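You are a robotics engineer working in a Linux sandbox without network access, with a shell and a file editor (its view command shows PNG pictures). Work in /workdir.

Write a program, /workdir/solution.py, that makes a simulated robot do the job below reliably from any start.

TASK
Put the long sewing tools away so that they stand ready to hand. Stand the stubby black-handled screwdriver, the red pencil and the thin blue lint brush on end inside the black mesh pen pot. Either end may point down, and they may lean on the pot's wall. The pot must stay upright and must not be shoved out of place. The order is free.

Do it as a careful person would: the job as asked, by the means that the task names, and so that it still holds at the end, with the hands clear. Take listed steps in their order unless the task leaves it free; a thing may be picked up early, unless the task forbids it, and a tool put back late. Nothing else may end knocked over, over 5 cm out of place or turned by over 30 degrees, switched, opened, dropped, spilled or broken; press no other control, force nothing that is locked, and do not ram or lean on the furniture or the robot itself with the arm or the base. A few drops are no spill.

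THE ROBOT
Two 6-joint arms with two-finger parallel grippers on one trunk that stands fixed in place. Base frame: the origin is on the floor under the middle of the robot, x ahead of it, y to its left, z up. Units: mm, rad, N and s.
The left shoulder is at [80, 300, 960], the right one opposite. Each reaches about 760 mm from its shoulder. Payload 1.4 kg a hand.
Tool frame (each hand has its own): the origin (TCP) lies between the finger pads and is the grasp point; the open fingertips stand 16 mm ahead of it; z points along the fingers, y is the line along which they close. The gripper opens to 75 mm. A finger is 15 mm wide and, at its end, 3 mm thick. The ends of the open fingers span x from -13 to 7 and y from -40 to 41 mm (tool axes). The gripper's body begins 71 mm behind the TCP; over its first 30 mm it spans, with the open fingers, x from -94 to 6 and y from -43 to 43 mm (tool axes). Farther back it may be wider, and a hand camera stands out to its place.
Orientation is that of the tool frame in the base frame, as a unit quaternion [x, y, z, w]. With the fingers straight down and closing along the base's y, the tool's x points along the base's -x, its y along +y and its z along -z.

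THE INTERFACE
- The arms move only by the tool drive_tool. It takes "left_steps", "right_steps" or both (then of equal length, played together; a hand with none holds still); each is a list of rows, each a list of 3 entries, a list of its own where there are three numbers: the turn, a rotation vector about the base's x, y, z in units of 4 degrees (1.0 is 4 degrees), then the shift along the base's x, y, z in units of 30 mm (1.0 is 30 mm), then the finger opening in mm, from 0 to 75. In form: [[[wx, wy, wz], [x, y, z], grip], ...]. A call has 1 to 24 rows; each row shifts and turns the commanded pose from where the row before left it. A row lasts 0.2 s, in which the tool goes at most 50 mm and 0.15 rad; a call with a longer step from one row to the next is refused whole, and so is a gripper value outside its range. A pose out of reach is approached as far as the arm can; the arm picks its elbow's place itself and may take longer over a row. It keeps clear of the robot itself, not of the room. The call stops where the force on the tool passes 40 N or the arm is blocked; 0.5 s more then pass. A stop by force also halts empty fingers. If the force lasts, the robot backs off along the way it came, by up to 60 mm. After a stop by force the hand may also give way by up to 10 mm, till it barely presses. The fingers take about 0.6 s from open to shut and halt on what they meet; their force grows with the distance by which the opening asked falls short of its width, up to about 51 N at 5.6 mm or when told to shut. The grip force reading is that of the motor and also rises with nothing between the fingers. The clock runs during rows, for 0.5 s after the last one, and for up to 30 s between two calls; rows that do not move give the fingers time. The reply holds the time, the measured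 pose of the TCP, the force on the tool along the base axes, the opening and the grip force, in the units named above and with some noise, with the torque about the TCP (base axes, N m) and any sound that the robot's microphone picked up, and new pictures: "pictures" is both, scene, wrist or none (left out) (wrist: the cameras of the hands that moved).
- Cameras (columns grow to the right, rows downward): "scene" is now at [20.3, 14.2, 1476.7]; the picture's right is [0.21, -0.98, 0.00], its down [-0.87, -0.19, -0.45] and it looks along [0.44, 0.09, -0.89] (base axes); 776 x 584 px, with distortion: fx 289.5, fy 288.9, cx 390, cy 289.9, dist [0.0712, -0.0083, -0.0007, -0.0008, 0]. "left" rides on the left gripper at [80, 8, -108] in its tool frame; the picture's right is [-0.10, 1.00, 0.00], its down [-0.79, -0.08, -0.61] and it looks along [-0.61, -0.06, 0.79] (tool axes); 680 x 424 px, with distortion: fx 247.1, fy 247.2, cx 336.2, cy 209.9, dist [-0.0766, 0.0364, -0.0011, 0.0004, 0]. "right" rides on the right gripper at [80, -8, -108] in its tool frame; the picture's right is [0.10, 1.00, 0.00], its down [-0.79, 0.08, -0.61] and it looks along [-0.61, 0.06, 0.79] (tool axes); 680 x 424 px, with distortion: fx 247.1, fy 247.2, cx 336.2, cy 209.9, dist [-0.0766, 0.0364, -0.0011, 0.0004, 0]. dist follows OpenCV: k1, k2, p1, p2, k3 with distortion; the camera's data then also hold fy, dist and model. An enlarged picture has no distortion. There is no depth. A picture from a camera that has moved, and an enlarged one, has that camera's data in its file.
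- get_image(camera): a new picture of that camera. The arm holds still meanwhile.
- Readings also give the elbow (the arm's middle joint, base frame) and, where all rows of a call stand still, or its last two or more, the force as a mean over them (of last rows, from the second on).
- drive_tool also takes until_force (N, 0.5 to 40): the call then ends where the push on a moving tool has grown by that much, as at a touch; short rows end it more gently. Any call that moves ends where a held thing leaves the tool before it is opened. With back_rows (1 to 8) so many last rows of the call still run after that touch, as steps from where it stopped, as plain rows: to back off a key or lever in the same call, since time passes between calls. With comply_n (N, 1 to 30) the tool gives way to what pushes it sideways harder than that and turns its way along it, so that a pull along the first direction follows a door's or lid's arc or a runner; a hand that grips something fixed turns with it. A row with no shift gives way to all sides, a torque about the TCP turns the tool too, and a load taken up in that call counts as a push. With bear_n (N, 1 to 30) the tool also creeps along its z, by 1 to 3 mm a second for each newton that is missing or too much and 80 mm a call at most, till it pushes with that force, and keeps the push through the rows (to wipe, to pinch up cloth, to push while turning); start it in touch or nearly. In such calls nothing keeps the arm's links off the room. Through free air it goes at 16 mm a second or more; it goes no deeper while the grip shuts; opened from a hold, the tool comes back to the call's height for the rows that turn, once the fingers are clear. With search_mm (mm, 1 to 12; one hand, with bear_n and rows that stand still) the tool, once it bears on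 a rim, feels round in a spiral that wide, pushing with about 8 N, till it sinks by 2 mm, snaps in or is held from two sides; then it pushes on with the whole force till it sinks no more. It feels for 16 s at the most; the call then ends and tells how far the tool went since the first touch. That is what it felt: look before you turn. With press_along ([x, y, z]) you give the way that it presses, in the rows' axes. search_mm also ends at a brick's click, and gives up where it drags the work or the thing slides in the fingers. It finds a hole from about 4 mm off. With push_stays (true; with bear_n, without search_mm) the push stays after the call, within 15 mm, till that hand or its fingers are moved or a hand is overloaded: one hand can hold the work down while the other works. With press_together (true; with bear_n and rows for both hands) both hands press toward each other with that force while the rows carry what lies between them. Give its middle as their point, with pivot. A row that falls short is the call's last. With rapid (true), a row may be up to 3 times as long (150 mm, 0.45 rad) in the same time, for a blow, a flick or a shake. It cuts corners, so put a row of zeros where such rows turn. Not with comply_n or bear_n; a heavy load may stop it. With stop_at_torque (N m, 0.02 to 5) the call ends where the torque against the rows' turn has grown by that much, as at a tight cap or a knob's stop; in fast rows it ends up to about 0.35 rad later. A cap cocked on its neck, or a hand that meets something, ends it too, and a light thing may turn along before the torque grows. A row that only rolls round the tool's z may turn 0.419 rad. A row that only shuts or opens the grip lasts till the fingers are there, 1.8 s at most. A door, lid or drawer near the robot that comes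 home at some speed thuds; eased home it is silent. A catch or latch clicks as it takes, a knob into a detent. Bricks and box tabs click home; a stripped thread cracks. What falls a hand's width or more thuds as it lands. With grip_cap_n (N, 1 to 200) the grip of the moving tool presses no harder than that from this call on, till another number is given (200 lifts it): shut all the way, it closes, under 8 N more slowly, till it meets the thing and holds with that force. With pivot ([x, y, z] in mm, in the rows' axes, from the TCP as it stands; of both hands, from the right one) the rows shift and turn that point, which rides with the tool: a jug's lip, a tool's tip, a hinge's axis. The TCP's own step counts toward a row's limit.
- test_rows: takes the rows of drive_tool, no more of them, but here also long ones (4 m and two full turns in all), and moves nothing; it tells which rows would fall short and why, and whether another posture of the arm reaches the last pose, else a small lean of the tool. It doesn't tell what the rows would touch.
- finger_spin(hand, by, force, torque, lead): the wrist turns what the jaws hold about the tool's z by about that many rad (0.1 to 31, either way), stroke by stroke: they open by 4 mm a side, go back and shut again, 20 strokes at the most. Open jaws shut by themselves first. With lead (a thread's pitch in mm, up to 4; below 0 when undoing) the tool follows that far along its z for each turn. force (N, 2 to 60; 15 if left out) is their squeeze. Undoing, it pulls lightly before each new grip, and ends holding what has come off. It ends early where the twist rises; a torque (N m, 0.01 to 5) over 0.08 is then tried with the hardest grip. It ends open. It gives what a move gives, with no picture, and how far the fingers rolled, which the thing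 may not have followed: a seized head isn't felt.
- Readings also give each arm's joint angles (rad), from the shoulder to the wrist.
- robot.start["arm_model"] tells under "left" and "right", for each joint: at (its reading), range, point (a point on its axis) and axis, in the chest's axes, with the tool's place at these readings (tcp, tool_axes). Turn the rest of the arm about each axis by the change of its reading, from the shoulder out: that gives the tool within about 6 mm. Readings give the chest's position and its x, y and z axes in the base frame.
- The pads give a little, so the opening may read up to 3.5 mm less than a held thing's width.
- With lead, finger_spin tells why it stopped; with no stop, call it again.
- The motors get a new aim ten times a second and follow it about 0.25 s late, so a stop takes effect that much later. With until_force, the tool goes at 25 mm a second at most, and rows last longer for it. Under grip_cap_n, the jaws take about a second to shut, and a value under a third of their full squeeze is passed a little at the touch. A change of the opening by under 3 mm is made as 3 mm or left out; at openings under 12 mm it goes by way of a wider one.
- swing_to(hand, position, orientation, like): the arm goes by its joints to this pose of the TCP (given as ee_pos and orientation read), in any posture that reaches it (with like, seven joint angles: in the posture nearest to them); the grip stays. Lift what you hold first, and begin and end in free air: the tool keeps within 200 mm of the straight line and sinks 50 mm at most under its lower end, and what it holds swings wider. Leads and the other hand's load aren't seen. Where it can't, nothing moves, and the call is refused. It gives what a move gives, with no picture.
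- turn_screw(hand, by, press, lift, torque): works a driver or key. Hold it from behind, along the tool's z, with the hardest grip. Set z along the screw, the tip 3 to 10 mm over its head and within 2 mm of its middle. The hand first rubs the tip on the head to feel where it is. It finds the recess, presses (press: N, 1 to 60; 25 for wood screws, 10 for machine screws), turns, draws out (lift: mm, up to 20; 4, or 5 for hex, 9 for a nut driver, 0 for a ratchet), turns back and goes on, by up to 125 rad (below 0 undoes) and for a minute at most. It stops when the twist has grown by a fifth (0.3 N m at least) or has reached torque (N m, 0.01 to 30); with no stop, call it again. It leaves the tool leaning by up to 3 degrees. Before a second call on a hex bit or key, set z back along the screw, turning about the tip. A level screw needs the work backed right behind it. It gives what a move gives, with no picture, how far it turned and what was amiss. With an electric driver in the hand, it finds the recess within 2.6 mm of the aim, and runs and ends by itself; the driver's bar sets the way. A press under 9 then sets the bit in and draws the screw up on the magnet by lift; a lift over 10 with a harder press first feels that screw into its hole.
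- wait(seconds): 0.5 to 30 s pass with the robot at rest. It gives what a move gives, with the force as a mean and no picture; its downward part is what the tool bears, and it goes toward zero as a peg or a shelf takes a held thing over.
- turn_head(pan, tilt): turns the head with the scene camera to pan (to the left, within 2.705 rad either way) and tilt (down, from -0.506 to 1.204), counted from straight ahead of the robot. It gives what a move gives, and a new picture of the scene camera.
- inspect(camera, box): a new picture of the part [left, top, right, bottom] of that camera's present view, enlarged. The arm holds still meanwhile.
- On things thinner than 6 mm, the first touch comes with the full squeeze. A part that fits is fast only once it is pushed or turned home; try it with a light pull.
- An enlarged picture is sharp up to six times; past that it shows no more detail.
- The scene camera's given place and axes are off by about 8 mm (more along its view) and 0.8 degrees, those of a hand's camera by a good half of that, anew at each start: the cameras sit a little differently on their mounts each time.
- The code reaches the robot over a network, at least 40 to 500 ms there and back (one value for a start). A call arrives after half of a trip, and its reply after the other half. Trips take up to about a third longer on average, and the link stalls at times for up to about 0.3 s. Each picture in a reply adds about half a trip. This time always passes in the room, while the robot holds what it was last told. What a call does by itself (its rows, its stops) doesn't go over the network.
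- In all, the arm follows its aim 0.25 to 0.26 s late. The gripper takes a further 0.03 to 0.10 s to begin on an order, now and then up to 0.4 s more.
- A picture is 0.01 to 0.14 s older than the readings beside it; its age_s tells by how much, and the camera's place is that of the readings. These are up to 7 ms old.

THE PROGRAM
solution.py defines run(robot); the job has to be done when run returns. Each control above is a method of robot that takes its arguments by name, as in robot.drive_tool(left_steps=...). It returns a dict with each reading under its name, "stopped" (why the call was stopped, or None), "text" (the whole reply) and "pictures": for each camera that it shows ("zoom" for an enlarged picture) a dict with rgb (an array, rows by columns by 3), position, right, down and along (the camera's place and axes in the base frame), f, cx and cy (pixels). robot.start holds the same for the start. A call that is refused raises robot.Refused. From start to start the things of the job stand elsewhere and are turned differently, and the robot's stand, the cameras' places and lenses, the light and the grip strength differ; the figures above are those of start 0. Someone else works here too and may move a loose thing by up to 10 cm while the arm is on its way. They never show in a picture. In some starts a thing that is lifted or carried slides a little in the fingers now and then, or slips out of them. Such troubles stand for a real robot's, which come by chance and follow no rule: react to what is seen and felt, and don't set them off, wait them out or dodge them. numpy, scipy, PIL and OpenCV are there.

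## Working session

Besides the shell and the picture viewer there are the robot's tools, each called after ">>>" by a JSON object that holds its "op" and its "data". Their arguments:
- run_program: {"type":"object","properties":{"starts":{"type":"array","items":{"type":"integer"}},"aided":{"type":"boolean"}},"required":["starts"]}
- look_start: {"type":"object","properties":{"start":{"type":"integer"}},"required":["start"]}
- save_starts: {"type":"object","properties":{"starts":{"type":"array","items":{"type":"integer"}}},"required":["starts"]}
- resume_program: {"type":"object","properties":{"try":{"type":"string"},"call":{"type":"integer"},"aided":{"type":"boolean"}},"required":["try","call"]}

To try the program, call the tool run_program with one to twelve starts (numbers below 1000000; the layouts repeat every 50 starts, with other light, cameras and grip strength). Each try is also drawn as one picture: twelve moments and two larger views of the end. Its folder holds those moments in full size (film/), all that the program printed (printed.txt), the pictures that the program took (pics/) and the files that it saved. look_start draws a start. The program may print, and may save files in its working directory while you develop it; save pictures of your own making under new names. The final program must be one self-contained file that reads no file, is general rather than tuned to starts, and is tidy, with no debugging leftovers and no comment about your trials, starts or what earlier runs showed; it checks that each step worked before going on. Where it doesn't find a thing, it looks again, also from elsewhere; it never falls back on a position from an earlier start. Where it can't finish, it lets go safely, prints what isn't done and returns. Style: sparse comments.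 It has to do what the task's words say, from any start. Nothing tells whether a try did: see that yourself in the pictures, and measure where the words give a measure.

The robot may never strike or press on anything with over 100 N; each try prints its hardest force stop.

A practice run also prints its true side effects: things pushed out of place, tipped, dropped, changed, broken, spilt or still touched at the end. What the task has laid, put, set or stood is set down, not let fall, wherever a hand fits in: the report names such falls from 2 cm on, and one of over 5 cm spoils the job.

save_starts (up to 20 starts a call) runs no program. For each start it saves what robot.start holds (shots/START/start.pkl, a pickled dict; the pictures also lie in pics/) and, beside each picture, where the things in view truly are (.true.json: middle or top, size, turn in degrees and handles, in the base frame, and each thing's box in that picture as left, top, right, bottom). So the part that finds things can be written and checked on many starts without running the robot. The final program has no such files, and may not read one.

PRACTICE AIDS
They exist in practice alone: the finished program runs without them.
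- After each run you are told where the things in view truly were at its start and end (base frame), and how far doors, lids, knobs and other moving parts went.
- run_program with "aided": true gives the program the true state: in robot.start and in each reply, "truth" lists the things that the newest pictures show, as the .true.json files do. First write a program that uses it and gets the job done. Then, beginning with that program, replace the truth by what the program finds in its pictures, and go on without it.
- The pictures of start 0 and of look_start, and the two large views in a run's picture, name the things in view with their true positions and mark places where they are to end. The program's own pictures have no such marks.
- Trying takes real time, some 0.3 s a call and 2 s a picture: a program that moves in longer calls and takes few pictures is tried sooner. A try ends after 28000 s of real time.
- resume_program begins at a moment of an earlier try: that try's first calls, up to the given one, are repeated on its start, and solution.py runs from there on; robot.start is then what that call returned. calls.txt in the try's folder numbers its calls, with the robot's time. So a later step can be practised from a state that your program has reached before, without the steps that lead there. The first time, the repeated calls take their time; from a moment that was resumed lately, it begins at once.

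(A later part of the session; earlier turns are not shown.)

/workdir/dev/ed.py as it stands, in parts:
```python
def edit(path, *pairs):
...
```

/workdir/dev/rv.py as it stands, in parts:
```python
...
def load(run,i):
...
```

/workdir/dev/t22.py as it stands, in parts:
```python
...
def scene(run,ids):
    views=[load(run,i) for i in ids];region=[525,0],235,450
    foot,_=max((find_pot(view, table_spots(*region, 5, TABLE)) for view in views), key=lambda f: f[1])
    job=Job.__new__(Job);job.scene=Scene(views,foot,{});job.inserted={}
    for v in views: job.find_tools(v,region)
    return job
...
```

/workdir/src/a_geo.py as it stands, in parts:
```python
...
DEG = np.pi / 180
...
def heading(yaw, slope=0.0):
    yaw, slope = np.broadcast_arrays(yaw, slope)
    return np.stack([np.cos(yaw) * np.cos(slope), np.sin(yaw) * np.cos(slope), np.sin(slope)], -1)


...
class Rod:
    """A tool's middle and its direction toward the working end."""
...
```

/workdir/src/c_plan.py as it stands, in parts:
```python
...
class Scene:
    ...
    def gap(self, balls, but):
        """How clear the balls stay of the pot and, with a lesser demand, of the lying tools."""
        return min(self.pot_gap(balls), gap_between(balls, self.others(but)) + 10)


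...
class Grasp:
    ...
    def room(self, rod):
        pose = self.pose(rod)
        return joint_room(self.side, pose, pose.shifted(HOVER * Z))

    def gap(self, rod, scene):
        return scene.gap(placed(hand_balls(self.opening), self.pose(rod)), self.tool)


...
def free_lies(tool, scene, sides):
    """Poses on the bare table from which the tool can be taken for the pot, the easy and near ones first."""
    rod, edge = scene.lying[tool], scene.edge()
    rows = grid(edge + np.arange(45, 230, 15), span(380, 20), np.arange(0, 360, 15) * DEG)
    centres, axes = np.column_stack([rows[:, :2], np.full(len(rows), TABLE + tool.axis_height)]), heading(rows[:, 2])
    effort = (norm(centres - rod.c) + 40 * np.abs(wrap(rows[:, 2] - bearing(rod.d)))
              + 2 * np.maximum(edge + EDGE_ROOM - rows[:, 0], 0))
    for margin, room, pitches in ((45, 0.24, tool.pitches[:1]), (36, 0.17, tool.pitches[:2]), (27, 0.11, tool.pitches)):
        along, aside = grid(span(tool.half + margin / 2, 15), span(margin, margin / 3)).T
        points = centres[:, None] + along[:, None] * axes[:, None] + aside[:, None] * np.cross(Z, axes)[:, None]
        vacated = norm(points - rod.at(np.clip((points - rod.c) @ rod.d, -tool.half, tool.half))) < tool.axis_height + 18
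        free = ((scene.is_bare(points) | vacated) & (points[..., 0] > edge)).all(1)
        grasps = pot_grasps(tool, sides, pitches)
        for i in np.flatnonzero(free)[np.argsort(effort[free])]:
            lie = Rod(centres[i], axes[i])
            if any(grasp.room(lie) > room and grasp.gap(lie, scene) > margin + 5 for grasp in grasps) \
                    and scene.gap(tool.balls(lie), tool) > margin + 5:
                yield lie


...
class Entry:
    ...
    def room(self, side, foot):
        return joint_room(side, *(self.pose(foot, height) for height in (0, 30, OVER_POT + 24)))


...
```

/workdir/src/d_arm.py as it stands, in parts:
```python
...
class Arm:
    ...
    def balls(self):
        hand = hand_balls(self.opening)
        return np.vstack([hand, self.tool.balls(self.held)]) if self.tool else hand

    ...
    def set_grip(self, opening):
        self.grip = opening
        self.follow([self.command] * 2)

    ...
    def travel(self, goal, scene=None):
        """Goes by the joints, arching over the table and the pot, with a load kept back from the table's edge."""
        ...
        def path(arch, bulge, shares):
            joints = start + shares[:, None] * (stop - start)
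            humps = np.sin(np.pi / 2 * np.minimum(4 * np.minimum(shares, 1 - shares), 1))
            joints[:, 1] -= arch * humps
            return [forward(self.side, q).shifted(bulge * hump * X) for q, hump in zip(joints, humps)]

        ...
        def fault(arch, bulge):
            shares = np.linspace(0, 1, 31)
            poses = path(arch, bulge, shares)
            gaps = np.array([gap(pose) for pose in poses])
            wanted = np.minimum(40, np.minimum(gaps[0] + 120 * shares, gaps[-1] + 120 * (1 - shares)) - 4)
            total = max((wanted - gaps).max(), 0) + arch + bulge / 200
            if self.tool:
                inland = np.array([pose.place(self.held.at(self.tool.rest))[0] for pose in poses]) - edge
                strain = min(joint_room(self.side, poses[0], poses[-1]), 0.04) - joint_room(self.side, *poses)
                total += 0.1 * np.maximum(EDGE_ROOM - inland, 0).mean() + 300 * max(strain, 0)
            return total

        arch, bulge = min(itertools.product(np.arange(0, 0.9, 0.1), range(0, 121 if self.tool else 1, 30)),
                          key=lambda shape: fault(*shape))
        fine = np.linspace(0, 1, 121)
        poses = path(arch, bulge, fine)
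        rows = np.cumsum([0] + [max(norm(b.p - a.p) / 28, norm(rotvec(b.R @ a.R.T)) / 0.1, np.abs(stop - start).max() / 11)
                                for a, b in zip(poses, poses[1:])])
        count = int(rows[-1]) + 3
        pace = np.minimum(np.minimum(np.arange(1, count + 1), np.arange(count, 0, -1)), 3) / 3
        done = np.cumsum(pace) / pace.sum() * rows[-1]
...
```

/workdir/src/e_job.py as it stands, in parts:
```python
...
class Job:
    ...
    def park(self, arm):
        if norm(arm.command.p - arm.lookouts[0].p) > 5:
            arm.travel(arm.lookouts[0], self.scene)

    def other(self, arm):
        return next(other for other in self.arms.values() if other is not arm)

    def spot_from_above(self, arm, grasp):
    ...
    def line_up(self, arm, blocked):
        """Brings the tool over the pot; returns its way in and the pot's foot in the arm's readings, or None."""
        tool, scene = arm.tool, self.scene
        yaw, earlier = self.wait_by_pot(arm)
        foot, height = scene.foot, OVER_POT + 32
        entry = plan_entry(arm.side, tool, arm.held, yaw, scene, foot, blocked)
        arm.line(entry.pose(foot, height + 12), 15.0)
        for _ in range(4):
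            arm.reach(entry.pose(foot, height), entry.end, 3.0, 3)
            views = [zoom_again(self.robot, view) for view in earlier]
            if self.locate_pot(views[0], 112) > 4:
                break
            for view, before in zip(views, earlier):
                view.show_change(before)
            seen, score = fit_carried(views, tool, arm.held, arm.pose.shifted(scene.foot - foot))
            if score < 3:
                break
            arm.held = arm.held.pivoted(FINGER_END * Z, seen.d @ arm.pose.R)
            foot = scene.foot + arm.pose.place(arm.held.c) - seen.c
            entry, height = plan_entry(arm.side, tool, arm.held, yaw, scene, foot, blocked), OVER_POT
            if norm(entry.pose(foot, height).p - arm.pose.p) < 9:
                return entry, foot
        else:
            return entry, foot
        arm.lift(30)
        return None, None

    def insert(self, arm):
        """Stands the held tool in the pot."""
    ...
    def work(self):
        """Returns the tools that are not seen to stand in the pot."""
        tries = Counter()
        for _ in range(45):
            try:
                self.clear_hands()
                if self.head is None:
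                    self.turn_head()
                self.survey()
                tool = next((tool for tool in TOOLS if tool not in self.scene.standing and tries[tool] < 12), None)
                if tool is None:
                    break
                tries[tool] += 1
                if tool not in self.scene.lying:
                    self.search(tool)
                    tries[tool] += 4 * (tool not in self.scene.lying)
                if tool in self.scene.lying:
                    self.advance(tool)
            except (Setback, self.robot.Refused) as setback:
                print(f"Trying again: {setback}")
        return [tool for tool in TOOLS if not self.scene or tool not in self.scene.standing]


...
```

View /workdir/dev/t.png

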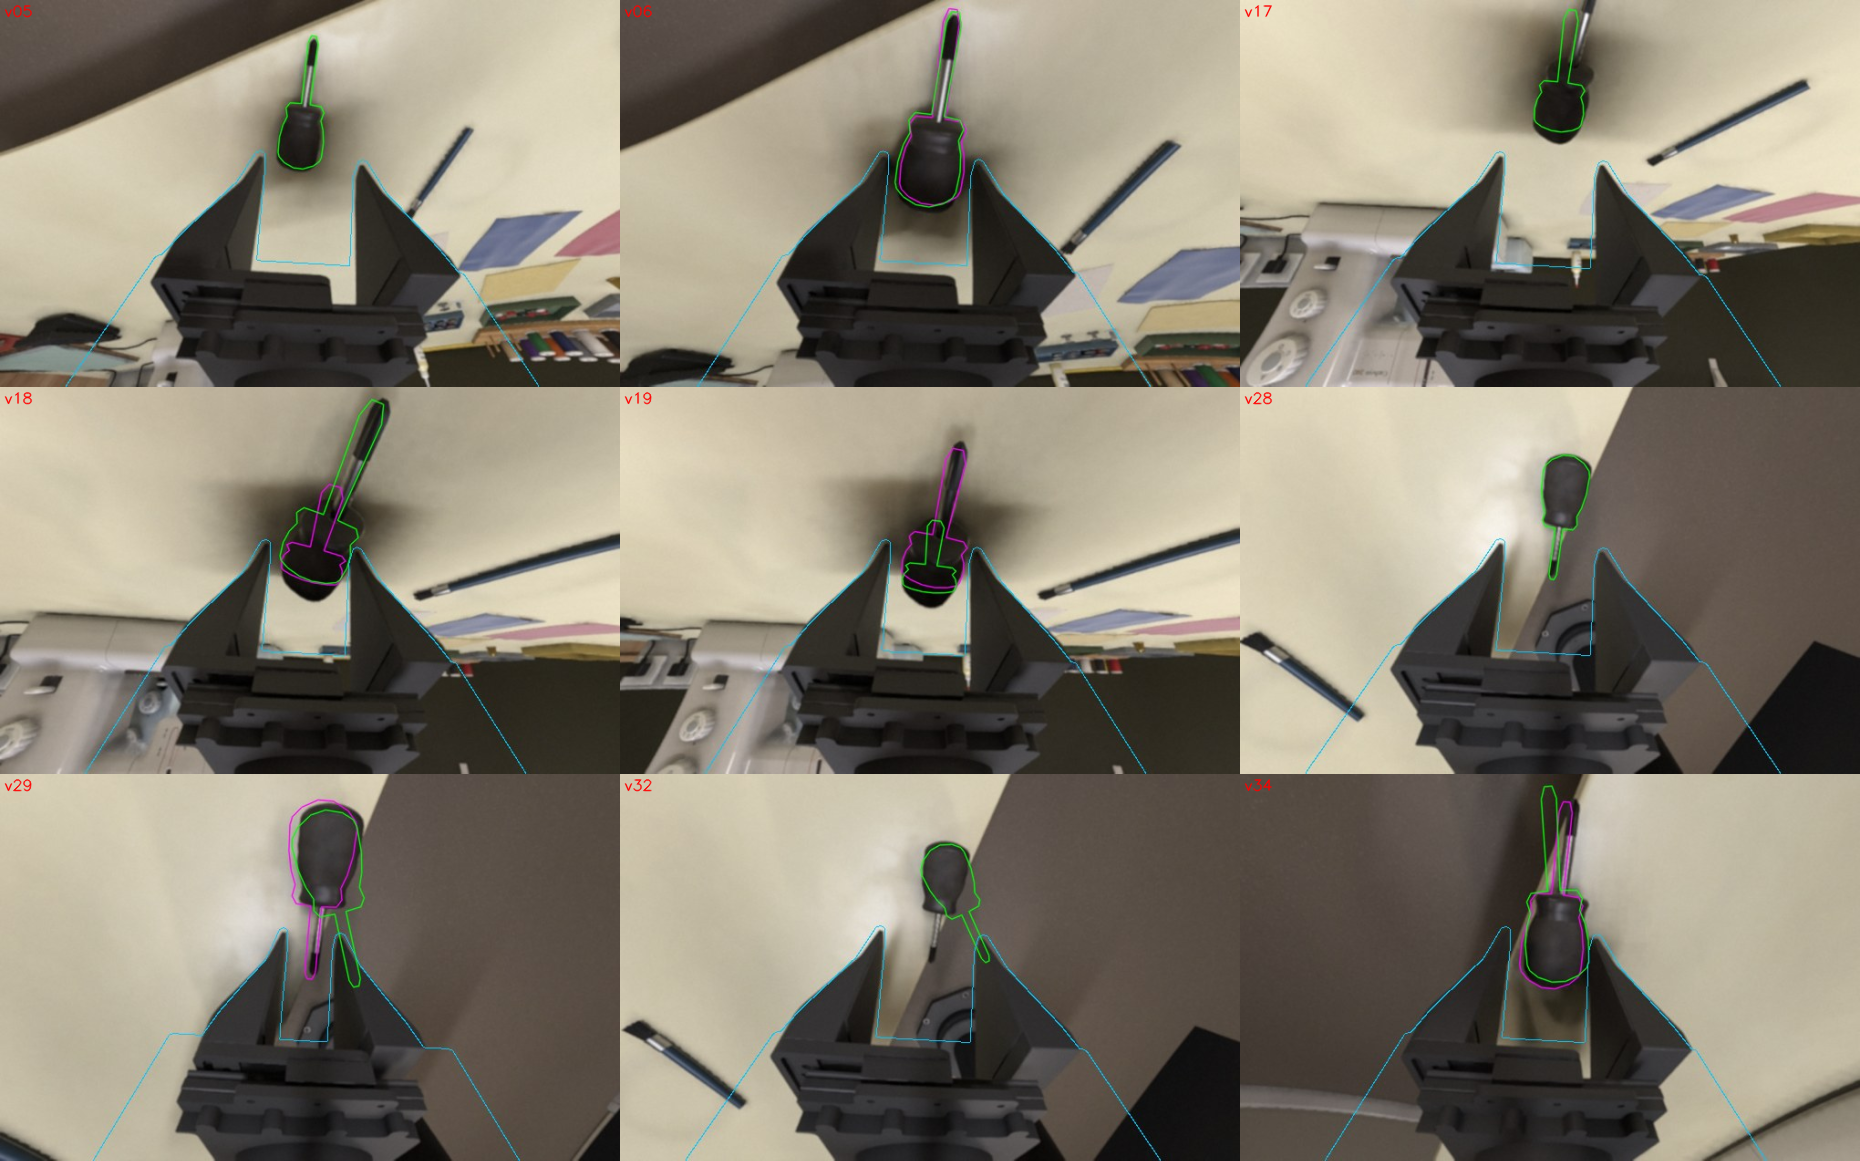

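```bash
cd /workdir && cat > dev/slips.py <<'E'
import glob,re,pickle,numpy as np
for run in sorted(glob.glob('runs/0*')):
    try: L=pickle.load(open(run+'/log.pkl','rb'))['calls']
    except Exception: continue
    out=[];hold={'left':None,'right':None}
    for n,name,k,r in L:
        for s in hold:
            if s+'_steps' not in k: continue
            g=k[s+'_steps'][-1][2];w=r[s+'_width']
            if hold[s] is None and g==0 and w>3 and len(k[s+'_steps'])<=3: hold[s]=(w,r['t'],k.get('grip_cap_n'),r[s+'_ee_pos'][2],n)
            elif hold[s]:
                w0,t0,cap,z0,n0=hold[s]
                if g>0: out.append(f"{'H' if w0>25 else 't'}");hold[s]=None
                elif w<0.5*w0 or (r['stopped'] and 'le' in r['stopped'] and 'tool' in r['stopped'] and 'force' not in r['stopped']): out.append(f"{'H' if w0>25 else 't'}!({n},{r['t']-t0:.1f}s,{r[s+'_ee_pos'][2]-z0:.0f}mm,{cap})");hold[s]=None
    print(run[5:],' '.join(out))
E
python3 dev/slips.py; grep -E "STOPPED|SOUND" runs/022_start14/trace.txt | cut -c1-250; cat dev/tr.py; python3 dev/tr.py 022_start14 20 28 screwdriver
```

```text
006_start13 H t t
007_start0 H H t
007_start22 H!(25,4.5s,100mm,None) t t!(158,2.3s,25mm,None) t
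007_start26 H H t t t t
007_start8 t t t
010_start0 H H H t t
010_start2 H H H H t t t t t
010_start22 H t t t
010_start27 H H t t t t
013_start0 H t t t t t t t
013_start8 t t t t t
014_start0 H t
014_start2 t t t t t
015_start5 H t t t t t H t t t t H t H t t t t
015_start7 H t t t t t t t t t H t t t t t t t t t t t t
016_start7 H t t t t t t t t t
017_start0 H t t!(115,1.1s,-11mm,25) t t H!(231,0.9s,-5mm,25) t
017_start27 H t!(80,2.4s,34mm,25) t!(102,4.7s,97mm,25) H t!(160,5.0s,79mm,25) t H!(234,1.6s,-12mm,25) t H!(368,2.0s,-17mm,25) t
019_start1 H!(30,2.8s,35mm,25) H t t t H!(260,1.4s,-14mm,25) t
019_start14 t!(90,0.8s,-0mm,25) H!(115,1.6s,-15mm,25) t!(148,0.8s,-6mm,25) t!(169,0.8s,-6mm,25)
019_start20 t!(23,2.4s,32mm,25) t t t t t t
019_start22 t t t t!(178,2.3s,31mm,25) t
019_start26 H t t t t
019_start5 H t t t t t
022_start10 t t t t t
022_start11 H t t t t!(243,2.2s,35mm,25) t
022_start14 H!(24,5.3s,102mm,25) H!(45,2.6s,35mm,25) H!(70,5.6s,150mm,25) H!(154,5.9s,85mm,25) H!(201,4.3s,40mm,25) H t t t t t
022_start16 t t t t t
022_start24 t t t t
022_start28 H H H H t t t t t t t t t t t t t t
[24] STOPPED stopped in row 4 (right hand): the held thing left the tool; the commanded pose is now the measured one
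[45] STOPPED stopped in row 7 (right hand): the held thing left the tool; the commanded pose is now the measured one
[70] STOPPED stopped in row 6 (right hand): the held thing left the tool; the commanded pose is now the measured one
[154] STOPPED stopped in row 6 (right hand): the held thing left the tool; the commanded pose is now the measured one
[201] STOPPED stopped in row 1 (right hand): the held thing left the tool; the commanded pose is now the measured one
import pickle,sys
L=pickle.load(open(f'runs/{sys.argv[1]}/log.pkl','rb'))['calls']
for n,name,k,r in L:
    if int(sys.argv[2])<=n<=int(sys.argv[3]):
        s=[x for x in('left','right') if x+'_steps' in k]
        print(n,name[:5],*((s[0][0],len(k[s[0]+'_steps']),r[s[0]+'_ee_pos'],r[s[0]+'_width'],r[s[0]+'_ft_force']) if s else ()),[(t['name'][-6:],[int(c) for c in t['centre']],t['tilt']) for t in r.get('truth') or [] if any(a in t['name'] for a in sys.argv[4:])])
20 drive r 1 [518.9, -322.3, 796.3] 56.0 [6.4, 0.3, 7.3] [('driver', [488, -309, 796], 0)]
21 get_i [('driver', [488, -309, 796], 0)]
22 drive r 2 [515.7, -326.7, 795.9] 35.8 [3.2, -0.5, 5.4] [('driver', [486, -311, 797], 0)]
23 drive r 7 [509.9, -325.5, 829.0] 35.8 [-4.1, -0.6, -3.7] [('driver', [481, -309, 829], 2)]
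24 drive r 19 [522.4, -319.1, 897.5] 4.8 [-0.8, 0.1, -0.4] [('driver', [478, -318, 796], 0)]
25 drive r 24 [425.4, -416.7, 1123.2] 0.0 [1.7, -2.5, 2.7] [('driver', [478, -318, 796], 0)]
26 drive r 2 [418.6, -416.0, 1132.4] 0.0 [2.3, -1.4, 1.5] [('driver', [478, -318, 796], 0)]
27 inspe [('driver', [478, -318, 796], 0)]
28 inspe [('driver', [478, -318, 796], 0)]
```

```bash
cd /workdir && sed -n 1,75p runs/022_start28/trace.txt | grep -E "screwdriver|SETB" | cut -c1-170; grep -c . runs/022_start24/trace.txt; grep -E "standing" runs/022_start24/trace.txt runs/022_start11/trace.txt | cut -c1-170; ls runs/022_start24/film
```

```text
[7] find_lying v4 screwdriver [ 397.1 -261.3  796.4] yaw -146 tilt 90 score 30.9 q 0.61 1.00  true [425.0, -271.0, 796.0] yaw -141.0 tilt 0
[7] SHIFT screwdriver Grasp right s-27 w1 p6 l0 ([418.0, -260.0], -120, np.float64(0.39), 87)
[9] find_lying v5 screwdriver [ 425.6 -269.6  796.3] yaw -139 tilt 82 score 28.4 q 0.59 1.00  true [425.0, -271.0, 796.0] yaw -141.0 tilt 0
[9] SETBACK the screwdriver may have been moved
[12] find_lying v7 screwdriver [ 397.1 -261.3  796.4] yaw -146 tilt 90 score 30.8 q 0.61 1.00  true [425.0, -271.0, 796.0] yaw -141.0 tilt 0
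[12] SHIFT screwdriver Grasp right s-27 w1 p-6 l0 ([457.0, -300.0], -105, np.float64(0.48), 89)
[14] find_lying v8 screwdriver [ 428.8 -271.4  795.7] yaw -140 tilt 81 score 30.9 q 0.65 1.00  true [425.0, -271.0, 796.0] yaw -141.0 tilt 0
[26] fit_lying v9 screwdriver [ 428.3 -271.6  790.1] yaw -142 tilt 76 score 21.7 q 0.52 1.00 moved [-0.5 -0.1 -2.4] [ 3.3 -3.4 -2.1] 
[47] find_lying v11 screwdriver [ 449.8 -296.8  797.6] yaw -137 tilt 88 score 30.1 q 0.58 1.00  true [452.0, -301.0, 796.0] yaw -130.0 tilt 0
[47] SHIFT screwdriver Grasp right s-27 w1 p6 l0 ([446.0, -280.0], -120, np.float64(0.21), 83)
[49] find_lying v12 screwdriver [ 455.4 -300.9  794.2] yaw -129 tilt 83 score 34.0 q 0.68 1.00  true [452.0, -301.0, 796.0] yaw -130.0 tilt 0
[61] fit_lying v13 screwdriver [ 455.7 -299.2  791.4] yaw -129 tilt 79 score 26.1 q 0.55 1.00 moved [ 0.2  1.7 -1.9] [ 2.9 -2.2 -0.6] 
[82] find_lying v15 screwdriver [ 455.  -298.   797.2] yaw -134 tilt 89 score 29.7 q 0.58 1.00  true [456.0, -301.0, 796.0] yaw -128.0 tilt 0
[82] SHIFT screwdriver Grasp right s-27 w1 p6 l0 ([446.0, -280.0], -120, np.float64(0.2), 83)
[84] find_lying v16 screwdriver [ 459.1 -300.9  793.7] yaw -126 tilt 83 score 34.1 q 0.67 1.00  true [456.0, -301.0, 796.0] yaw -128.0 tilt 0
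[96] fit_lying v17 screwdriver [ 458.4 -299.4  791.5] yaw -127 tilt 79 score 26.7 q 0.56 1.00 moved [-0.6  1.5 -2. ] [ 3.1 -2.3 -0.1] 
[116] find_lying v19 screwdriver [ 468.5 -278.7  796.9] yaw -135 tilt 89 score 29.6 q 0.58 1.00  true [469.0, -281.0, 796.0] yaw -130.0 tilt 0
[116] SHIFT screwdriver Grasp right s-27 w1 p0 l0 ([461.0, -280.0], -90, np.float64(0.2), 85)
[118] find_lying v20 screwdriver [ 473.4 -280.5  793.6] yaw -129 tilt 82 score 31.0 q 0.64 1.00  true [469.0, -281.0, 796.0] yaw -130.0 tilt 0
[130] fit_lying v21 screwdriver [ 472.1 -279.3  790.4] yaw -129 tilt 77 score 23.6 q 0.54 1.00 moved [-1.4  1.2 -2.7] [ 4.1 -3.4  0.1] 
[150] find_lying v23 screwdriver [ 457.7 -284.5  794.2] yaw -104 tilt 86 score 29.2 q 0.58 1.00  true [456.0, -286.0, 796.0] yaw -103.0 tilt 0
[150] POT GRASP screwdriver Grasp right s31 w-1 p28 l0 room 0.61 gap 82.16
[153] find_lying v24 screwdriver [ 451.  -284.   792.6] yaw -101 tilt 80 score 40.7 q 0.75 1.00  true [456.0, -286.0, 796.0] yaw -103.0 tilt 0
[165] fit_lying v25 screwdriver [ 449.9 -283.6  785.8] yaw -101 tilt 77 score 43.5 q 0.81 1.00 moved [-1.1  0.4 -1.8] [ 3.5 -0.7  0.1] 
150
runs/022_start24/trace.txt:[93] standing [19, 21, 23] screwdriver score 40.02 [10.9 14.  51. ] lean 0 [6, 12, 22] ERR [ 0.9  3.  -0. ]
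runs/022_start24/trace.txt:[133] standing [28, 30, 32] screwdriver score 39.40 [11.  13.5 51. ] lean 1 [6, 12, 21] ERR [ 1.   2.5 -0. ]
runs/022_start24/trace.txt:[143] standing [36, 38, 40] screwdriver score 40.10 [10.9 13.4 51. ] lean 1 [6, 12, 22] ERR [ 0.9  2.4 -0. ]
runs/022_start24/trace.txt:[214] standing [56, 58, 60] screwdriver score 33.25 [11.6 13.2 50.9] lean 3 [5, 5, 22] ERR [ 1.6  2.2 -0.1]
runs/022_start24/trace.txt:[214] standing [56, 58, 60] lint brush score 86.23 [-7.   5.2 53.6] lean 33 [26, 20, 40] ERR [-1.  -0.8 -1.4]
runs/022_start24/trace.txt:[276] standing [72, 74, 76] screwdriver score 19.51 [11.7 12.4 51. ] lean 3 [-1, 4, 16] ERR [ 1.7  1.4 -0. ]
runs/022_start24/trace.txt:[276] standing [72, 74, 76] lint brush score 60.64 [-7.2  5.6 53.8] lean 32 [15, 22, 24] ERR [-1.2 -0.4 -1.2]
runs/022_start24/trace.txt:[276] standing [72, 74, 76] pencil score 60.26 [ 1.   4.7 89. ] lean 9 [-1, -12, 73] ERR [-2.  -3.3  9. ]
runs/022_start11/trace.txt:[117] standing [23, 25, 27] screwdriver score 36.45 [15.3 15.3 49.2] lean 16 [5, 6, 25] ERR [ 2.3  3.3 -2.8]
runs/022_start11/trace.txt:[182] standing [39, 41, 43] screwdriver score 23.81 [16.2 13.5 49. ] lean 17 [-1, 5, 20] ERR [ 3.2  1.5 -3. ]
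runs/022_start11/trace.txt:[182] standing [39, 41, 43] lint brush score 70.39 [-4.2  1.7 53.1] lean 34 [13, 20, 37] ERR [-1.2 -1.3 -0.9]
runs/022_start11/trace.txt:[226] standing [48, 50, 52] screwdriver score 23.34 [16.1 13.5 49.5] lean 14 [-2, 6, 20] ERR [ 3.1  1.5 -2.5]
runs/022_start11/trace.txt:[226] standing [48, 50, 52] lint brush score 68.97 [-4.2  1.8 53. ] lean 34 [13, 22, 34] ERR [-1.2 -1.2 -1. ]
runs/022_start11/trace.txt:[256] standing [57, 59, 61] screwdriver score 23.24 [15.6 13.3 49.5] lean 14 [-2, 6, 19] ERR [ 2.6  1.3 -2.5]
runs/022_start11/trace.txt:[256] standing [57, 59, 61] lint brush score 68.95 [-4.3  1.6 53. ] lean 34 [12, 20, 37] ERR [-1.3 -1.4 -1. ]
runs/022_start11/trace.txt:[339] standing [80, 82, 84] screwdriver score 24.96 [15.  14.4 49.7] lean 13 [-2, 8, 19] ERR [ 2.   2.4 -2.3]
runs/022_start11/trace.txt:[339] standing [80, 82, 84] lint brush score 46.67 [-3.5  1.3 53.1] lean 34 [14, 12, 21] ERR [ 0.5 -0.7 -0.9]
runs/022_start11/trace.txt:[339] standing [80, 82, 84] pencil score 91.44 [-15.8 -10.5  76. ] lean 33 [12, 57, 22] ERR [ 1.2  0.5 -1. ]
00_0s.png
01_31s.png
02_47s.png
03_70s.png
04_93s.png
05_118s.png
06_146s.png
07_184s.png
08_230s.png
09_288s.png
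10_348s.png
11_415s.png
```

```bash
cd /workdir && cp -r src src_v5 && cat dev/ed.py && python3 - <<'E'
import sys;sys.path.insert(0,'dev')
from ed import edit
edit('src/e_job.py',
("""            arm.travel(arm.lookouts[0], self.scene)

    def other""","""            arm.travel(arm.lookouts[0], self.scene)
        if arm.grip > 0:
            arm.set_grip(0.0)  # open fingers hide part of the camera's view

    def other"""),
("""            if score < 3:
                break
""","""            if score < 3:
                self.other(arm).lookouts.reverse()
                break
"""),
("for _ in range(45):","for _ in range(60):"),("tries[tool] < 12","tries[tool] < 16"),("tries[tool] += 4 *","tries[tool] += 5 *"))
edit('src/d_arm.py',
("total = max((wanted - gaps).max(), 0) + arch + bulge / 200","total = max((wanted - gaps).max(), 0) + (40 if self.tool else 1) * arch + bulge / 200"),
("itertools.product(np.arange(0, 0.9, 0.1), range","itertools.product(0.8 * np.linspace(0, 1, 11) ** 1.5, range"))
edit('src/c_plan.py',
("""    for margin, room, pitches in ((45, 0.24, tool.pitches[:1]), (36, 0.17, tool.pitches[:2]), (27, 0.11, tool.pitches)):
""","""    for margin, room, twist, pitches in ((45, 0.2, 20, tool.pitches[:1]), (36, 0.15, 12, tool.pitches[:2]),
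                                         (27, 0.11, 0, tool.pitches)):
"""),
("""            if any(grasp.room(lie) > room and grasp.gap(lie, scene) > margin + 5 for grasp in grasps) \\
                    and scene.gap(tool.balls(lie), tool) > margin + 5:
""","""            askew = [Rod(lie.c, heading(rows[i, 2] + angle * DEG)) for angle in (-twist, twist)]
            if any(all(grasp.room(rod) > room for rod in askew) and grasp.gap(lie, scene) > margin + 5
                   for grasp in grasps) and scene.gap(tool.balls(lie), tool) > margin + 5:
"""))
E
cat dev/build.py dev/t19.py; python3 dev/build.py dev/hook.py
```

```text
def edit(path, *pairs):
    s=open(path).read()
    for p in pairs:
        if len(p)==2:
            assert s.count(p[0])==1,(path,p[0],s.count(p[0])); s=s.replace(p[0],p[1])
        else:
            i=s.index(p[0]); j=s.index(p[1],i) if p[1] else len(s); s=s[:i]+p[2]+s[j:]
    open(path,'w').write(s)
import glob,sys
src=''.join(open(f).read() for f in sorted(glob.glob('/workdir/src/*.py')))
open('/workdir/dev/core.py','w').write(src)
if len(sys.argv)>1:
    open('/workdir/solution.py','w').write(src+''.join('\n\n'+open(f).read() for f in sys.argv[1:] if f!='final'))
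from core import *
import json,time,sys
N={'stubby screwdriver':SCREWDRIVER,'lint brush':BRUSH,'pencil':PENCIL}
class V: camera=Pose(np.array([33,0,1488.]),np.eye(3))
jig=float(sys.argv[1]);rng=np.random.default_rng(int(jig))
for i in map(int,sys.argv[2:]) if len(sys.argv)>2 else range(30):
    T={t['name']:t for t in json.load(open(f'shots/{i}/pics/000_scene.true.json'))['things']}
    foot=np.array(T['pen pot']['centre'][:2]+[TABLE]);edge=T['marking chalk']['centre'][0]-334
    sc=Scene([V],foot,{},{N[n]:Rod(np.array(T[n]['centre'][:2]+[TABLE+N[n].axis_height]),heading(T[n]['yaw']*DEG)) for n in N})
    m=np.zeros((1000,1200),np.uint8);m[int(edge)-16:int(edge)+270,:1000]=1;cv2.circle(m,(int(foot[1]+600),int(foot[0])),45,0,-1)
    sc.is_bare=lambda p:m[p[...,0].astype(int),p[...,1].astype(int)+600]>0
    job=Job.__new__(Job);job.scene=sc;o=[];t0=time.time()
    for tool in TOOLS:
        for _ in range(50):
            r=sc.lying[tool];r=Rod(r.c+jig*heading(rng.uniform(0,7)),turn(rng.normal(0,jig/300)*Z)@r.d)
            if sc.gap(tool.balls(r),tool)>20 and edge+20<tool.balls(r)[:,0].min() and tool.balls(r)[:,0].max()<edge+280: sc.lying[tool]=r;break
        sides=job.reaching_sides(tool);txt=''
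        for _ in range(5):
            rod=sc.lying[tool];g=plan_pot_grasp(tool,sc,sides,[])
            if g: break
            g,lie=plan_shift(tool,sc,sides,[])
            if g is None: txt+=f'NONE {rod.c[:2].round()} {bearing(rod.d)/DEG:.0f}';break
            txt+=f'{type(g).__name__[0]}{g.side[0]} s{g.station} p{g.pitch/DEG:.0f} l{g.lean/DEG:.0f} r{g.room(rod):.2f} g{g.gap(rod,sc):.0f}'+(f' pull{norm(lie.c-rod.c):.0f}' if isinstance(g,Stroke) else '')+'; '
            sc.lying[tool]=lie
        o.append(txt);del sc.lying[tool]
    print(str(i).ljust(2),' | '.join(o),round(time.time()-t0),flush=True)
```

```bash
cd /workdir && (python3 dev/t19.py 0 $(seq 0 14) > /tmp/a.txt & python3 dev/t19.py 0 $(seq 15 29) > /tmp/b.txt; wait; cat /tmp/a.txt /tmp/b.txt)
```

```text
0  Gr s-27 p-6 l0 r0.12 g95;  | Sr s20 p18 l-32 r0.15 g26 pull130; Gr s5 p6 l0 r0.15 g46;  | Sl s0 p6 l40 r0.17 g75 pull130;  53
1  Gr s-27 p-6 l0 r0.22 g82;  | Gr s5 p-12 l0 r0.15 g146;  | Gl s0 p12 l0 r0.08 g28;  31
2   | Sr s5 p6 l-24 r0.20 g158 pull115;  | Sl s0 p6 l32 r0.20 g70 pull130;  29
3  Gl s-27 p6 l0 r0.21 g72;  | Gr s5 p-24 l0 r0.14 g75;  |  24
4  Gr s-27 p6 l0 r0.23 g46;  |  |  8
5  Gr s-27 p6 l0 r0.12 g52;  | Gr s5 p-36 l4 r0.07 g164;  | Gl s0 p-18 l0 r0.17 g162;  33
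6  Gr s-27 p0 l0 r0.19 g36;  | Sr s5 p24 l-24 r0.10 g33 pull130;  | Gl s0 p-24 l0 r0.23 g108;  33
7  Gr s-27 p0 l0 r0.19 g55;  | Gr s5 p-36 l0 r0.13 g136;  |  24
8   | Gr s5 p-18 l0 r0.12 g138;  | Gl s0 p-24 l0 r0.17 g100;  28
9  Gr s-27 p6 l0 r0.32 g99;  | Gr s5 p-12 l-8 r0.12 g28;  |  19
10  | Gr s5 p-18 l0 r0.16 g270;  | Gl s0 p-12 l0 r0.13 g44;  21
11 Gr s-27 p-30 l0 r0.21 g25;  |  |  16
12 Gr s-27 p6 l0 r0.19 g46;  | Sr s5 p6 l24 r0.16 g97 pull115; Gr s5 p6 l0 r0.27 g132;  | Gl s0 p-12 l0 r0.14 g169;  51
13 Gr s-27 p6 l0 r0.25 g75;  |  |  8
14 Gr s-27 p-6 l0 r0.17 g119;  | Gr s5 p-36 l0 r0.19 g26;  | Gl s0 p-18 l0 r0.15 g113;  44
15  | Gr s5 p-36 l-4 r0.13 g28;  | Sl s0 p6 l32 r0.24 g75 pull115;  22
16  | Gr s5 p6 l0 r0.08 g129;  | Gl s0 p0 l0 r0.45 g27;  16
17 Gr s-27 p-36 l0 r0.24 g63;  | Gr s5 p-18 l0 r0.22 g68;  | Gl s0 p-30 l0 r0.19 g129;  41
18 Gr s-27 p6 l0 r0.51 g123;  | Gl s5 p12 l8 r0.09 g27;  | Gl s-25 p-18 l4 r0.13 g25;  22
19 Gr s-27 p6 l18 r0.52 g25;  |  | Gl s0 p-18 l0 r0.16 g102;  21
20  | Sr s5 p6 l24 r0.21 g100 pull100; Gr s5 p6 l0 r0.25 g121;  | Gl s0 p-6 l4 r0.06 g25;  32
21 Gr s-27 p-24 l0 r0.84 g32;  | Gr s5 p0 l0 r0.15 g124;  |  23
22  | Gr s5 p12 l-12 r0.03 g27;  |  12
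23  |  |  1
24  | Gr s5 p0 l0 r0.15 g192;  |  8
25  | Gr s5 p6 l0 r0.14 g131;  |  8
26 Sr s-27 p6 l48 r0.13 g45 pull130; Gr s-27 p0 l8 r0.18 g29;  | Gr s5 p-30 l0 r0.22 g155;  | Sl s0 p6 l-24 r0.20 g59 pull115;  65
27 Gr s-27 p-30 l0 r0.19 g44;  | Sr s5 p6 l-40 r0.23 g100 pull130;  | Sl s0 p6 l40 r0.20 g85 pull85;  40
28 Gr s-27 p6 l0 r0.29 g90;  | Gr s5 p6 l0 r0.11 g251;  |  15
29 Gr s-27 p-12 l0 r0.20 g40;  |  | Gl s0 p0 l0 r0.18 g206;  21
```

>>> {"op": "run_program", "data": {"starts": [28,14,6,19,23,12], "aided": true}}

```text
start 28: the program ran to its end; ended at 471 s after 299 calls; force stops 0; side effects: none; picture: runs/023_start28/film.png
truly, at the start (base frame, mm): stubby screwdriver middle [425.0, -271.0, 796.0], turned -141.0 degrees; pen pot middle [394.0, -50.0, 829.0], turned 169.0 degrees; pencil middle [442.0, 164.0, 784.0], turned 90.0 degrees; lint brush middle [572.0, -338.0, 784.0], turned -123.0 degrees; marking chalk middle [674.0, 261.0, 783.0], turned -70.0 degrees; calico swatch middle [674.0, -233.0, 780.0], its own corners [[607.0, -181.0, 781.0], [611.0, -280.0, 780.0], [740.0, -282.0, 780.0], [735.0, -184.0, 781.0]], 100% lying open; marking chalk middle [671.0, 189.0, 783.0], turned -20.0 degrees; denim swatch middle [673.0, -94.0, 781.0], its own corners [[621.0, -28.0, 781.0], [600.0, -124.0, 781.0], [724.0, -157.0, 781.0], [745.0, -61.0, 781.0]], 100% lying open; cotton swatch middle [683.0, 47.0, 780.0], its own corners [[629.0, 112.0, 780.0], [611.0, 15.0, 782.0], [736.0, -16.0, 780.0], [754.0, 81.0, 780.0]], 100% lying open; empty parts tray middle [790.0, 220.0, 789.0], turned -90.0 degrees; front machine bobbin cover middle [796.0, -502.0, 861.0], slid to 0.0 (shut 0.0, open 32.0)
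truly, at the end (base frame, mm): stubby screwdriver middle [398.0, -45.0, 831.0], turned -129.0 degrees; pen pot middle [396.0, -51.0, 829.0], turned 169.0 degrees; pencil middle [381.0, -68.0, 859.0], turned -86.0 degrees; lint brush middle [391.0, -55.0, 842.0], turned -134.0 degrees; front machine tension dial middle [808.0, -562.0, 1073.0], turned to 80.0 degrees (shut 0.0, open 200.0)
truly, parts that move: front machine bobbin cover slides from 0 (shut) to 32 (open) mm: 0 at the start, 0 to 0 on the way, 0 at the end; front machine tension dial turns from 0 (shut) to 200 (open) degrees: 80 at the start, 80 to 80 on the way, 80 at the end; front machine threader grip turns from 0 (shut) to 10 (open) degrees: -0 at the start, -0 to -0 on the way, -0 at the end; front machine feed dog slides from -3 (shut) to 3 (open) mm: -0 at the start, -0 to -0 on the way, -0 at the end; front machine presser foot slides from 0 (shut) to 9 (open) mm: -0 at the start, -0 to -0 on the way, -0 at the end; tweezers leg turns from 0 (shut) to 3 (open) degrees: -0 at the start, -0 to -0 on the way, -0 at the end; front machine stitch dial turns from 0 (shut) to 180 (open) degrees: 0 at the start, 0 to 0 on the way, 0 at the end; front machine stitch length dial turns from 0 (shut) to 120 (open) degrees: 40 at the start, 40 to 40 on the way, 40 at the end
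Trying again: the screwdriver may have been moved
All three tools stand in the pot.

start 14: the program ran to its end; ended at 474 s after 322 calls; force stops 0; side effects: none; picture: runs/023_start14/film.png
truly, at the start (base frame, mm): stubby screwdriver middle [488.0, -309.0, 796.0], turned 153.0 degrees; pen pot middle [488.0, -48.0, 829.0], turned -32.0 degrees; pencil middle [543.0, 178.0, 784.0], turned 28.0 degrees; lint brush middle [603.0, -207.0, 784.0], turned -30.0 degrees; marking chalk middle [774.0, 261.0, 783.0], turned -70.0 degrees; marking chalk middle [771.0, 189.0, 783.0], turned -20.0 degrees
truly, at the end (base frame, mm): stubby screwdriver middle [496.0, -27.0, 832.0], turned 68.0 degrees; pen pot middle [490.0, -40.0, 829.0], turned -33.0 degrees; pencil middle [478.0, -20.0, 861.0], turned -89.0 degrees; lint brush middle [494.0, -42.0, 834.0], turned -122.0 degrees
truly, parts that move: front machine bobbin cover slides from 0 (shut) to 32 (open) mm: 0 at the start, 0 to 0 on the way, 0 at the end; front machine threader grip turns from 0 (shut) to 10 (open) degrees: -0 at the start, -0 to -0 on the way, -0 at the end; front machine needle bar slides from 0 (shut) to 32 (open) mm: 0 at the start, 0 to 0 on the way, 0 at the end; front machine presser foot slides from 0 (shut) to 9 (open) mm: -0 at the start, -0 to -0 on the way, -0 at the end; tweezers leg turns from 0 (shut) to 3 (open) degrees: -0 at the start, -0 to -0 on the way, -0 at the end
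Trying again: the screwdriver is not in the fingers
All three tools stand in the pot.

start 6: the program ran to its end; ended at 469 s after 270 calls; force stops 0; side effects: none; picture: runs/023_start6/film.png
truly, at the start (base frame, mm): stubby screwdriver middle [428.0, -104.0, 796.0], turned 159.0 degrees; pen pot middle [474.0, 10.0, 829.0], turned 67.0 degrees; pencil middle [570.0, 207.0, 784.0], turned -8.0 degrees; lint brush middle [606.0, -69.0, 784.0], turned 99.0 degrees; marking chalk middle [724.0, 311.0, 783.0], turned -70.0 degrees; marking chalk middle [721.0, 239.0, 783.0], turned -20.0 degrees; calico swatch middle [724.0, -183.0, 780.0], its own corners [[657.0, -131.0, 781.0], [661.0, -230.0, 780.0], [790.0, -232.0, 780.0], [785.0, -134.0, 781.0]], 100% lying open; cotton swatch middle [733.0, 97.0, 780.0], its own corners [[679.0, 162.0, 780.0], [661.0, 65.0, 782.0], [786.0, 34.0, 780.0], [804.0, 131.0, 780.0]], 100% lying open; denim swatch middle [723.0, -44.0, 781.0], its own corners [[671.0, 22.0, 781.0], [650.0, -74.0, 781.0], [774.0, -107.0, 781.0], [795.0, -11.0, 781.0]], 100% lying open
truly, at the end (base frame, mm): stubby screwdriver middle [479.0, 24.0, 832.0], turned 82.0 degrees; pen pot middle [474.0, 10.0, 829.0], turned 67.0 degrees; pencil middle [455.0, 7.0, 857.0], turned -33.0 degrees; lint brush middle [473.0, 11.0, 834.0], turned -121.0 degrees
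truly, parts that move: front machine take-up lever slides from 0 (shut) to 46 (open) mm: 0 at the start, 0 to 0 on the way, 0 at the end; front machine threader grip turns from 0 (shut) to 10 (open) degrees: -0 at the start, -0 to -0 on the way, -0 at the end; front machine bobbin cover slides from 0 (shut) to 32 (open) mm: 0 at the start, 0 to 0 on the way, 0 at the end; front machine needle bar slides from 0 (shut) to 32 (open) mm: 0 at the start, 0 to 0 on the way, 0 at the end; front machine presser foot slides from 0 (shut) to 9 (open) mm: -0 at the start, -0 to -0 on the way, -0 at the end; front machine tension dial turns from 0 (shut) to 200 (open) degrees: 80 at the start, 80 to 80 on the way, 80 at the end
All three tools stand in the pot.

start 19: the program ran to its end; ended at 518 s after 287 calls; force stops 0; side effects: none; picture: runs/023_start19/film.png
truly, at the start (base frame, mm): stubby screwdriver middle [511.0, -203.0, 796.0], turned 91.0 degrees; pen pot middle [526.0, 15.0, 829.0], turned 71.0 degrees; pencil middle [558.0, 219.0, 784.0], turned -179.0 degrees; lint brush middle [583.0, -262.0, 784.0], turned -53.0 degrees; marking chalk middle [724.0, 311.0, 783.0], turned -70.0 degrees; marking chalk middle [721.0, 239.0, 783.0], turned -20.0 degrees; calico swatch middle [724.0, -183.0, 780.0], its own corners [[657.0, -131.0, 781.0], [661.0, -230.0, 780.0], [790.0, -232.0, 780.0], [785.0, -134.0, 781.0]], 100% lying open; cotton swatch middle [733.0, 97.0, 780.0], its own corners [[679.0, 162.0, 780.0], [661.0, 65.0, 782.0], [786.0, 34.0, 780.0], [804.0, 131.0, 780.0]], 100% lying open; denim swatch middle [723.0, -44.0, 781.0], its own corners [[671.0, 22.0, 781.0], [650.0, -74.0, 781.0], [774.0, -107.0, 781.0], [795.0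, -11.0, 781.0]], 100% lying open
truly, at the end (base frame, mm): stubby screwdriver middle [530.0, 31.0, 832.0], turned 70.0 degrees; pen pot middle [526.0, 15.0, 829.0], turned 71.0 degrees; pencil middle [535.0, -1.0, 856.0], turned -35.0 degrees; lint brush middle [531.0, 13.0, 834.0], turned -119.0 degrees
truly, parts that move: front machine needle bar slides from 0 (shut) to 32 (open) mm: 0 at the start, 0 to 0 on the way, 0 at the end; front machine needle clamp screw turns from 0 (shut) to 180 (open) degrees: 0 at the start, 0 to 0 on the way, 0 at the end; front machine tension dial turns from 0 (shut) to 200 (open) degrees: 80 at the start, 80 to 80 on the way, 80 at the end; front machine presser foot slides from 0 (shut) to 9 (open) mm: -0 at the start, -0 to -0 on the way, -0 at the end; front machine presser foot lever turns from 0 (shut) to 62 (open) degrees: -0 at the start, -0 to -0 on the way, -0 at the end; tweezers leg turns from 0 (shut) to 3 (open) degrees: -0 at the start, -0 to -0 on the way, -0 at the end; front machine bobbin cover slides from 0 (shut) to 32 (open) mm: 0 at the start, 0 to 0 on the way, 0 at the end; front machine feed dog slides from -3 (shut) to 3 (open) mm: -0 at the start, -0 to -0 on the way, -0 at the end
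Trying again: the screwdriver may have been moved
All three tools stand in the pot.

start 23: the program ran to its end; ended at 309 s after 216 calls; force stops 0; side effects: none; picture: runs/023_start23/film.png
truly, at the start (base frame, mm): stubby screwdriver middle [473.0, -128.0, 796.0], turned 101.0 degrees; pen pot middle [589.0, -90.0, 829.0], turned 122.0 degrees; pencil middle [576.0, 369.0, 784.0], turned -48.0 degrees; lint brush middle [558.0, -232.0, 784.0], turned 79.0 degrees; marking chalk middle [721.0, 289.0, 783.0], turned -20.0 degrees; marking chalk middle [724.0, 361.0, 783.0], turned -70.0 degrees; cotton swatch middle [733.0, 147.0, 780.0], its own corners [[679.0, 212.0, 780.0], [661.0, 115.0, 782.0], [786.0, 84.0, 780.0], [804.0, 181.0, 780.0]], 100% lying open; calico swatch middle [724.0, -133.0, 780.0], its own corners [[657.0, -81.0, 781.0], [661.0, -180.0, 780.0], [790.0, -182.0, 780.0], [785.0, -84.0, 781.0]], 100% lying open; denim swatch middle [723.0, 6.0, 781.0], its own corners [[671.0, 72.0, 781.0], [650.0, -24.0, 781.0], [774.0, -57.0, 781.0], [795.0, 39.0, 781.0]], 100% lying open
truly, at the end (base frame, mm): stubby screwdriver middle [590.0, -70.0, 832.0], turned 80.0 degrees; pen pot middle [590.0, -86.0, 829.0], turned 122.0 degrees; pencil middle [602.0, -70.0, 857.0], turned -85.0 degrees; lint brush middle [581.0, -81.0, 835.0], turned -111.0 degrees; front machine stitch dial middle [796.0, -608.0, 1010.0], turned to 0.0 degrees (shut 0.0, open 180.0); front machine tension dial middle [858.0, -462.0, 1073.0], turned to 80.0 degrees (shut 0.0, open 200.0)
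truly, parts that move: front machine stitch dial turns from 0 (shut) to 180 (open) degrees: 0 at the start, 0 to 0 on the way, 0 at the end; front machine tension dial turns from 0 (shut) to 200 (open) degrees: 80 at the start, 80 to 80 on the way, 80 at the end; front machine threader grip turns from 0 (shut) to 10 (open) degrees: -0 at the start, -0 to -0 on the way, -0 at the end; front machine needle bar slides from 0 (shut) to 32 (open) mm: 0 at the start, 0 to 0 on the way, 0 at the end; front machine presser foot slides from 0 (shut) to 9 (open) mm: -0 at the start, -0 to -0 on the way, -0 at the end; front machine take-up lever slides from 0 (shut) to 46 (open) mm: 0 at the start, 0 to 0 on the way, 0 at the end; front machine bobbin cover slides from 0 (shut) to 32 (open) mm: 0 at the start, 0 to 0 on the way, 0 at the end; front machine needle threader slides from 0 (shut) to 34 (open) mm: -0 at the start, -0 to -0 on the way, -0 at the end
All three tools stand in the pot.

start 12: the program ran to its end; ended at 609 s after 396 calls; force stops 0; side effects: none; picture: runs/023_start12/film.png
truly, at the start (base frame, mm): stubby screwdriver middle [480.0, -65.0, 796.0], turned 92.0 degrees; pen pot middle [584.0, 13.0, 829.0], turned -87.0 degrees; pencil middle [541.0, 280.0, 784.0], turned 15.0 degrees; lint brush middle [635.0, -230.0, 784.0], turned 111.0 degrees; marking chalk middle [774.0, 311.0, 783.0], turned -70.0 degrees; marking chalk middle [771.0, 239.0, 783.0], turned -20.0 degrees; calico swatch middle [774.0, -183.0, 780.0], its own corners [[707.0, -131.0, 781.0], [711.0, -230.0, 780.0], [840.0, -232.0, 780.0], [835.0, -134.0, 781.0]], 100% lying open
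truly, at the end (base frame, mm): stubby screwdriver middle [593.0, 25.0, 832.0], turned 70.0 degrees; pen pot middle [584.0, 13.0, 829.0], turned -87.0 degrees; pencil middle [554.0, 17.0, 869.0], turned -7.0 degrees; lint brush middle [588.0, 11.0, 835.0], turned -115.0 degrees
truly, parts that move: front machine threader grip turns from 0 (shut) to 10 (open) degrees: -0 at the start, -0 to -0 on the way, -0 at the end; front machine needle bar slides from 0 (shut) to 32 (open) mm: 0 at the start, 0 to 0 on the way, 0 at the end; front machine presser foot slides from 0 (shut) to 9 (open) mm: -0 at the start, -0 to -0 on the way, -0 at the end; tweezers leg turns from 0 (shut) to 3 (open) degrees: -0 at the start, -0 to -0 on the way, -0 at the end
Trying again: the screwdriver may have been moved
All three tools stand in the pot.
```

```bash
cd /workdir; python3 dev/pot.py runs/023_* 2>&1 | tail -20 | cut -c1-250; python3 dev/ins.py runs/023_* 2>&1 | cut -c1-220 | tail -40; cat dev/pot.py dev/ins.py | head -40
```

```text
Traceback (most recent call last):
  File "/workdir/dev/pot.py", line 3, in <module>
    L=pickle.load(open(f'runs/{run}/log.pkl','rb'))['calls'];T=open(f'runs/{run}/trace.txt').read().split('\n');last=None;ln=0;print('==',run)
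                  ~~~~^^^^^^^^^^^^^^^^^^^^^^^^^^^^
FileNotFoundError: [Errno 2] No such file or directory: 'runs/runs/023_start12/log.pkl'
Traceback (most recent call last):
  File "/workdir/dev/ins.py", line 5, in <module>
    L={c[0]:c for c in pickle.load(open(f'runs/{run}/log.pkl','rb'))['calls']};T=open(f'runs/{run}/trace.txt').read().split('\n');tool=None;out=[]
                                   ~~~~^^^^^^^^^^^^^^^^^^^^^^^^^^^^
FileNotFoundError: [Errno 2] No such file or directory: 'runs/runs/023_start12/log.pkl'
import pickle,sys,re,numpy as np
for run in sys.argv[1:]:
    L=pickle.load(open(f'runs/{run}/log.pkl','rb'))['calls'];T=open(f'runs/{run}/trace.txt').read().split('\n');last=None;ln=0;print('==',run)
    for n,name,k,r in L:
        p=[t['centre'] for t in r.get('truth') or [] if t['name']=='pen pot']
        if p:
            p=np.array(p[0])
            if last is not None and np.abs(p-last).max()>=2:
                print(f'  pot moved {p-last} between {ln} and {n}')
                for t in T:
                    m=re.match(r'\[(\d+)\] (lower|carried|entry|line_up|reach|STOP)',t)
                    if m and ln<=int(m[1])<=n: print('     ',t[:150])
            last,ln=p,n
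import pickle,sys,re,numpy as np
np.set_printoptions(precision=0,suppress=True)
N={'screwdriver':'stubby screwdriver','lint brush':'lint brush','pencil':'pencil'}
for run in sys.argv[1:]:
    L={c[0]:c for c in pickle.load(open(f'runs/{run}/log.pkl','rb'))['calls']};T=open(f'runs/{run}/trace.txt').read().split('\n');tool=None;out=[]
    def tr(n,name):
        for m in range(n,-1,-1):
            for t in L[m][3].get('truth') or []:
                if t['name']==name: return np.array(t['centre']),t['tilt']
    for t in T:
        m=re.match(r'\[(\d+)\] (.*)',t)
        if not m: continue
        n,s=int(m[1]),m[2]
        if s.startswith('POT GRASP'): tool=[k for k in N if k in s][0];errs=[];low=[];n0=None
        if s.startswith('carried'): errs.append(s.split('ERR')[1].strip()+s.split('score')[1][:3])
        if s.startswith('entry'): e=re.search(r'slant (\S+ \+ \S+) lean (\S+) spot (\[.*?\]).*room (\S+)',s)
        if s.startswith('line_up'): n0=n;low=[]
        if s.startswith('lower') and tool and n0: low.append(s.split()[1][0])
        if s.startswith('grip') and tool and n0:
            c0,_=tr(n-1,N[tool]);c1,tl=tr(n+1,N[tool]);p0,_=tr(n0,'pen pot');p1,_=tr(n+1,'pen pot')
            print(run[4:].ljust(8),tool[:6].ljust(6),' '.join(errs).ljust(44),f'sl{e[1].replace(" ","")} ln{e[2]} r{e[4]} spot{e[3][:-5]}]'.ljust(44),''.join(low),'rel',(c0-p1)[:2],f'z{c0[2]:.0f}>{c1[2]:.0f}','pot',(p1-p0)[:2]);tool=None
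```

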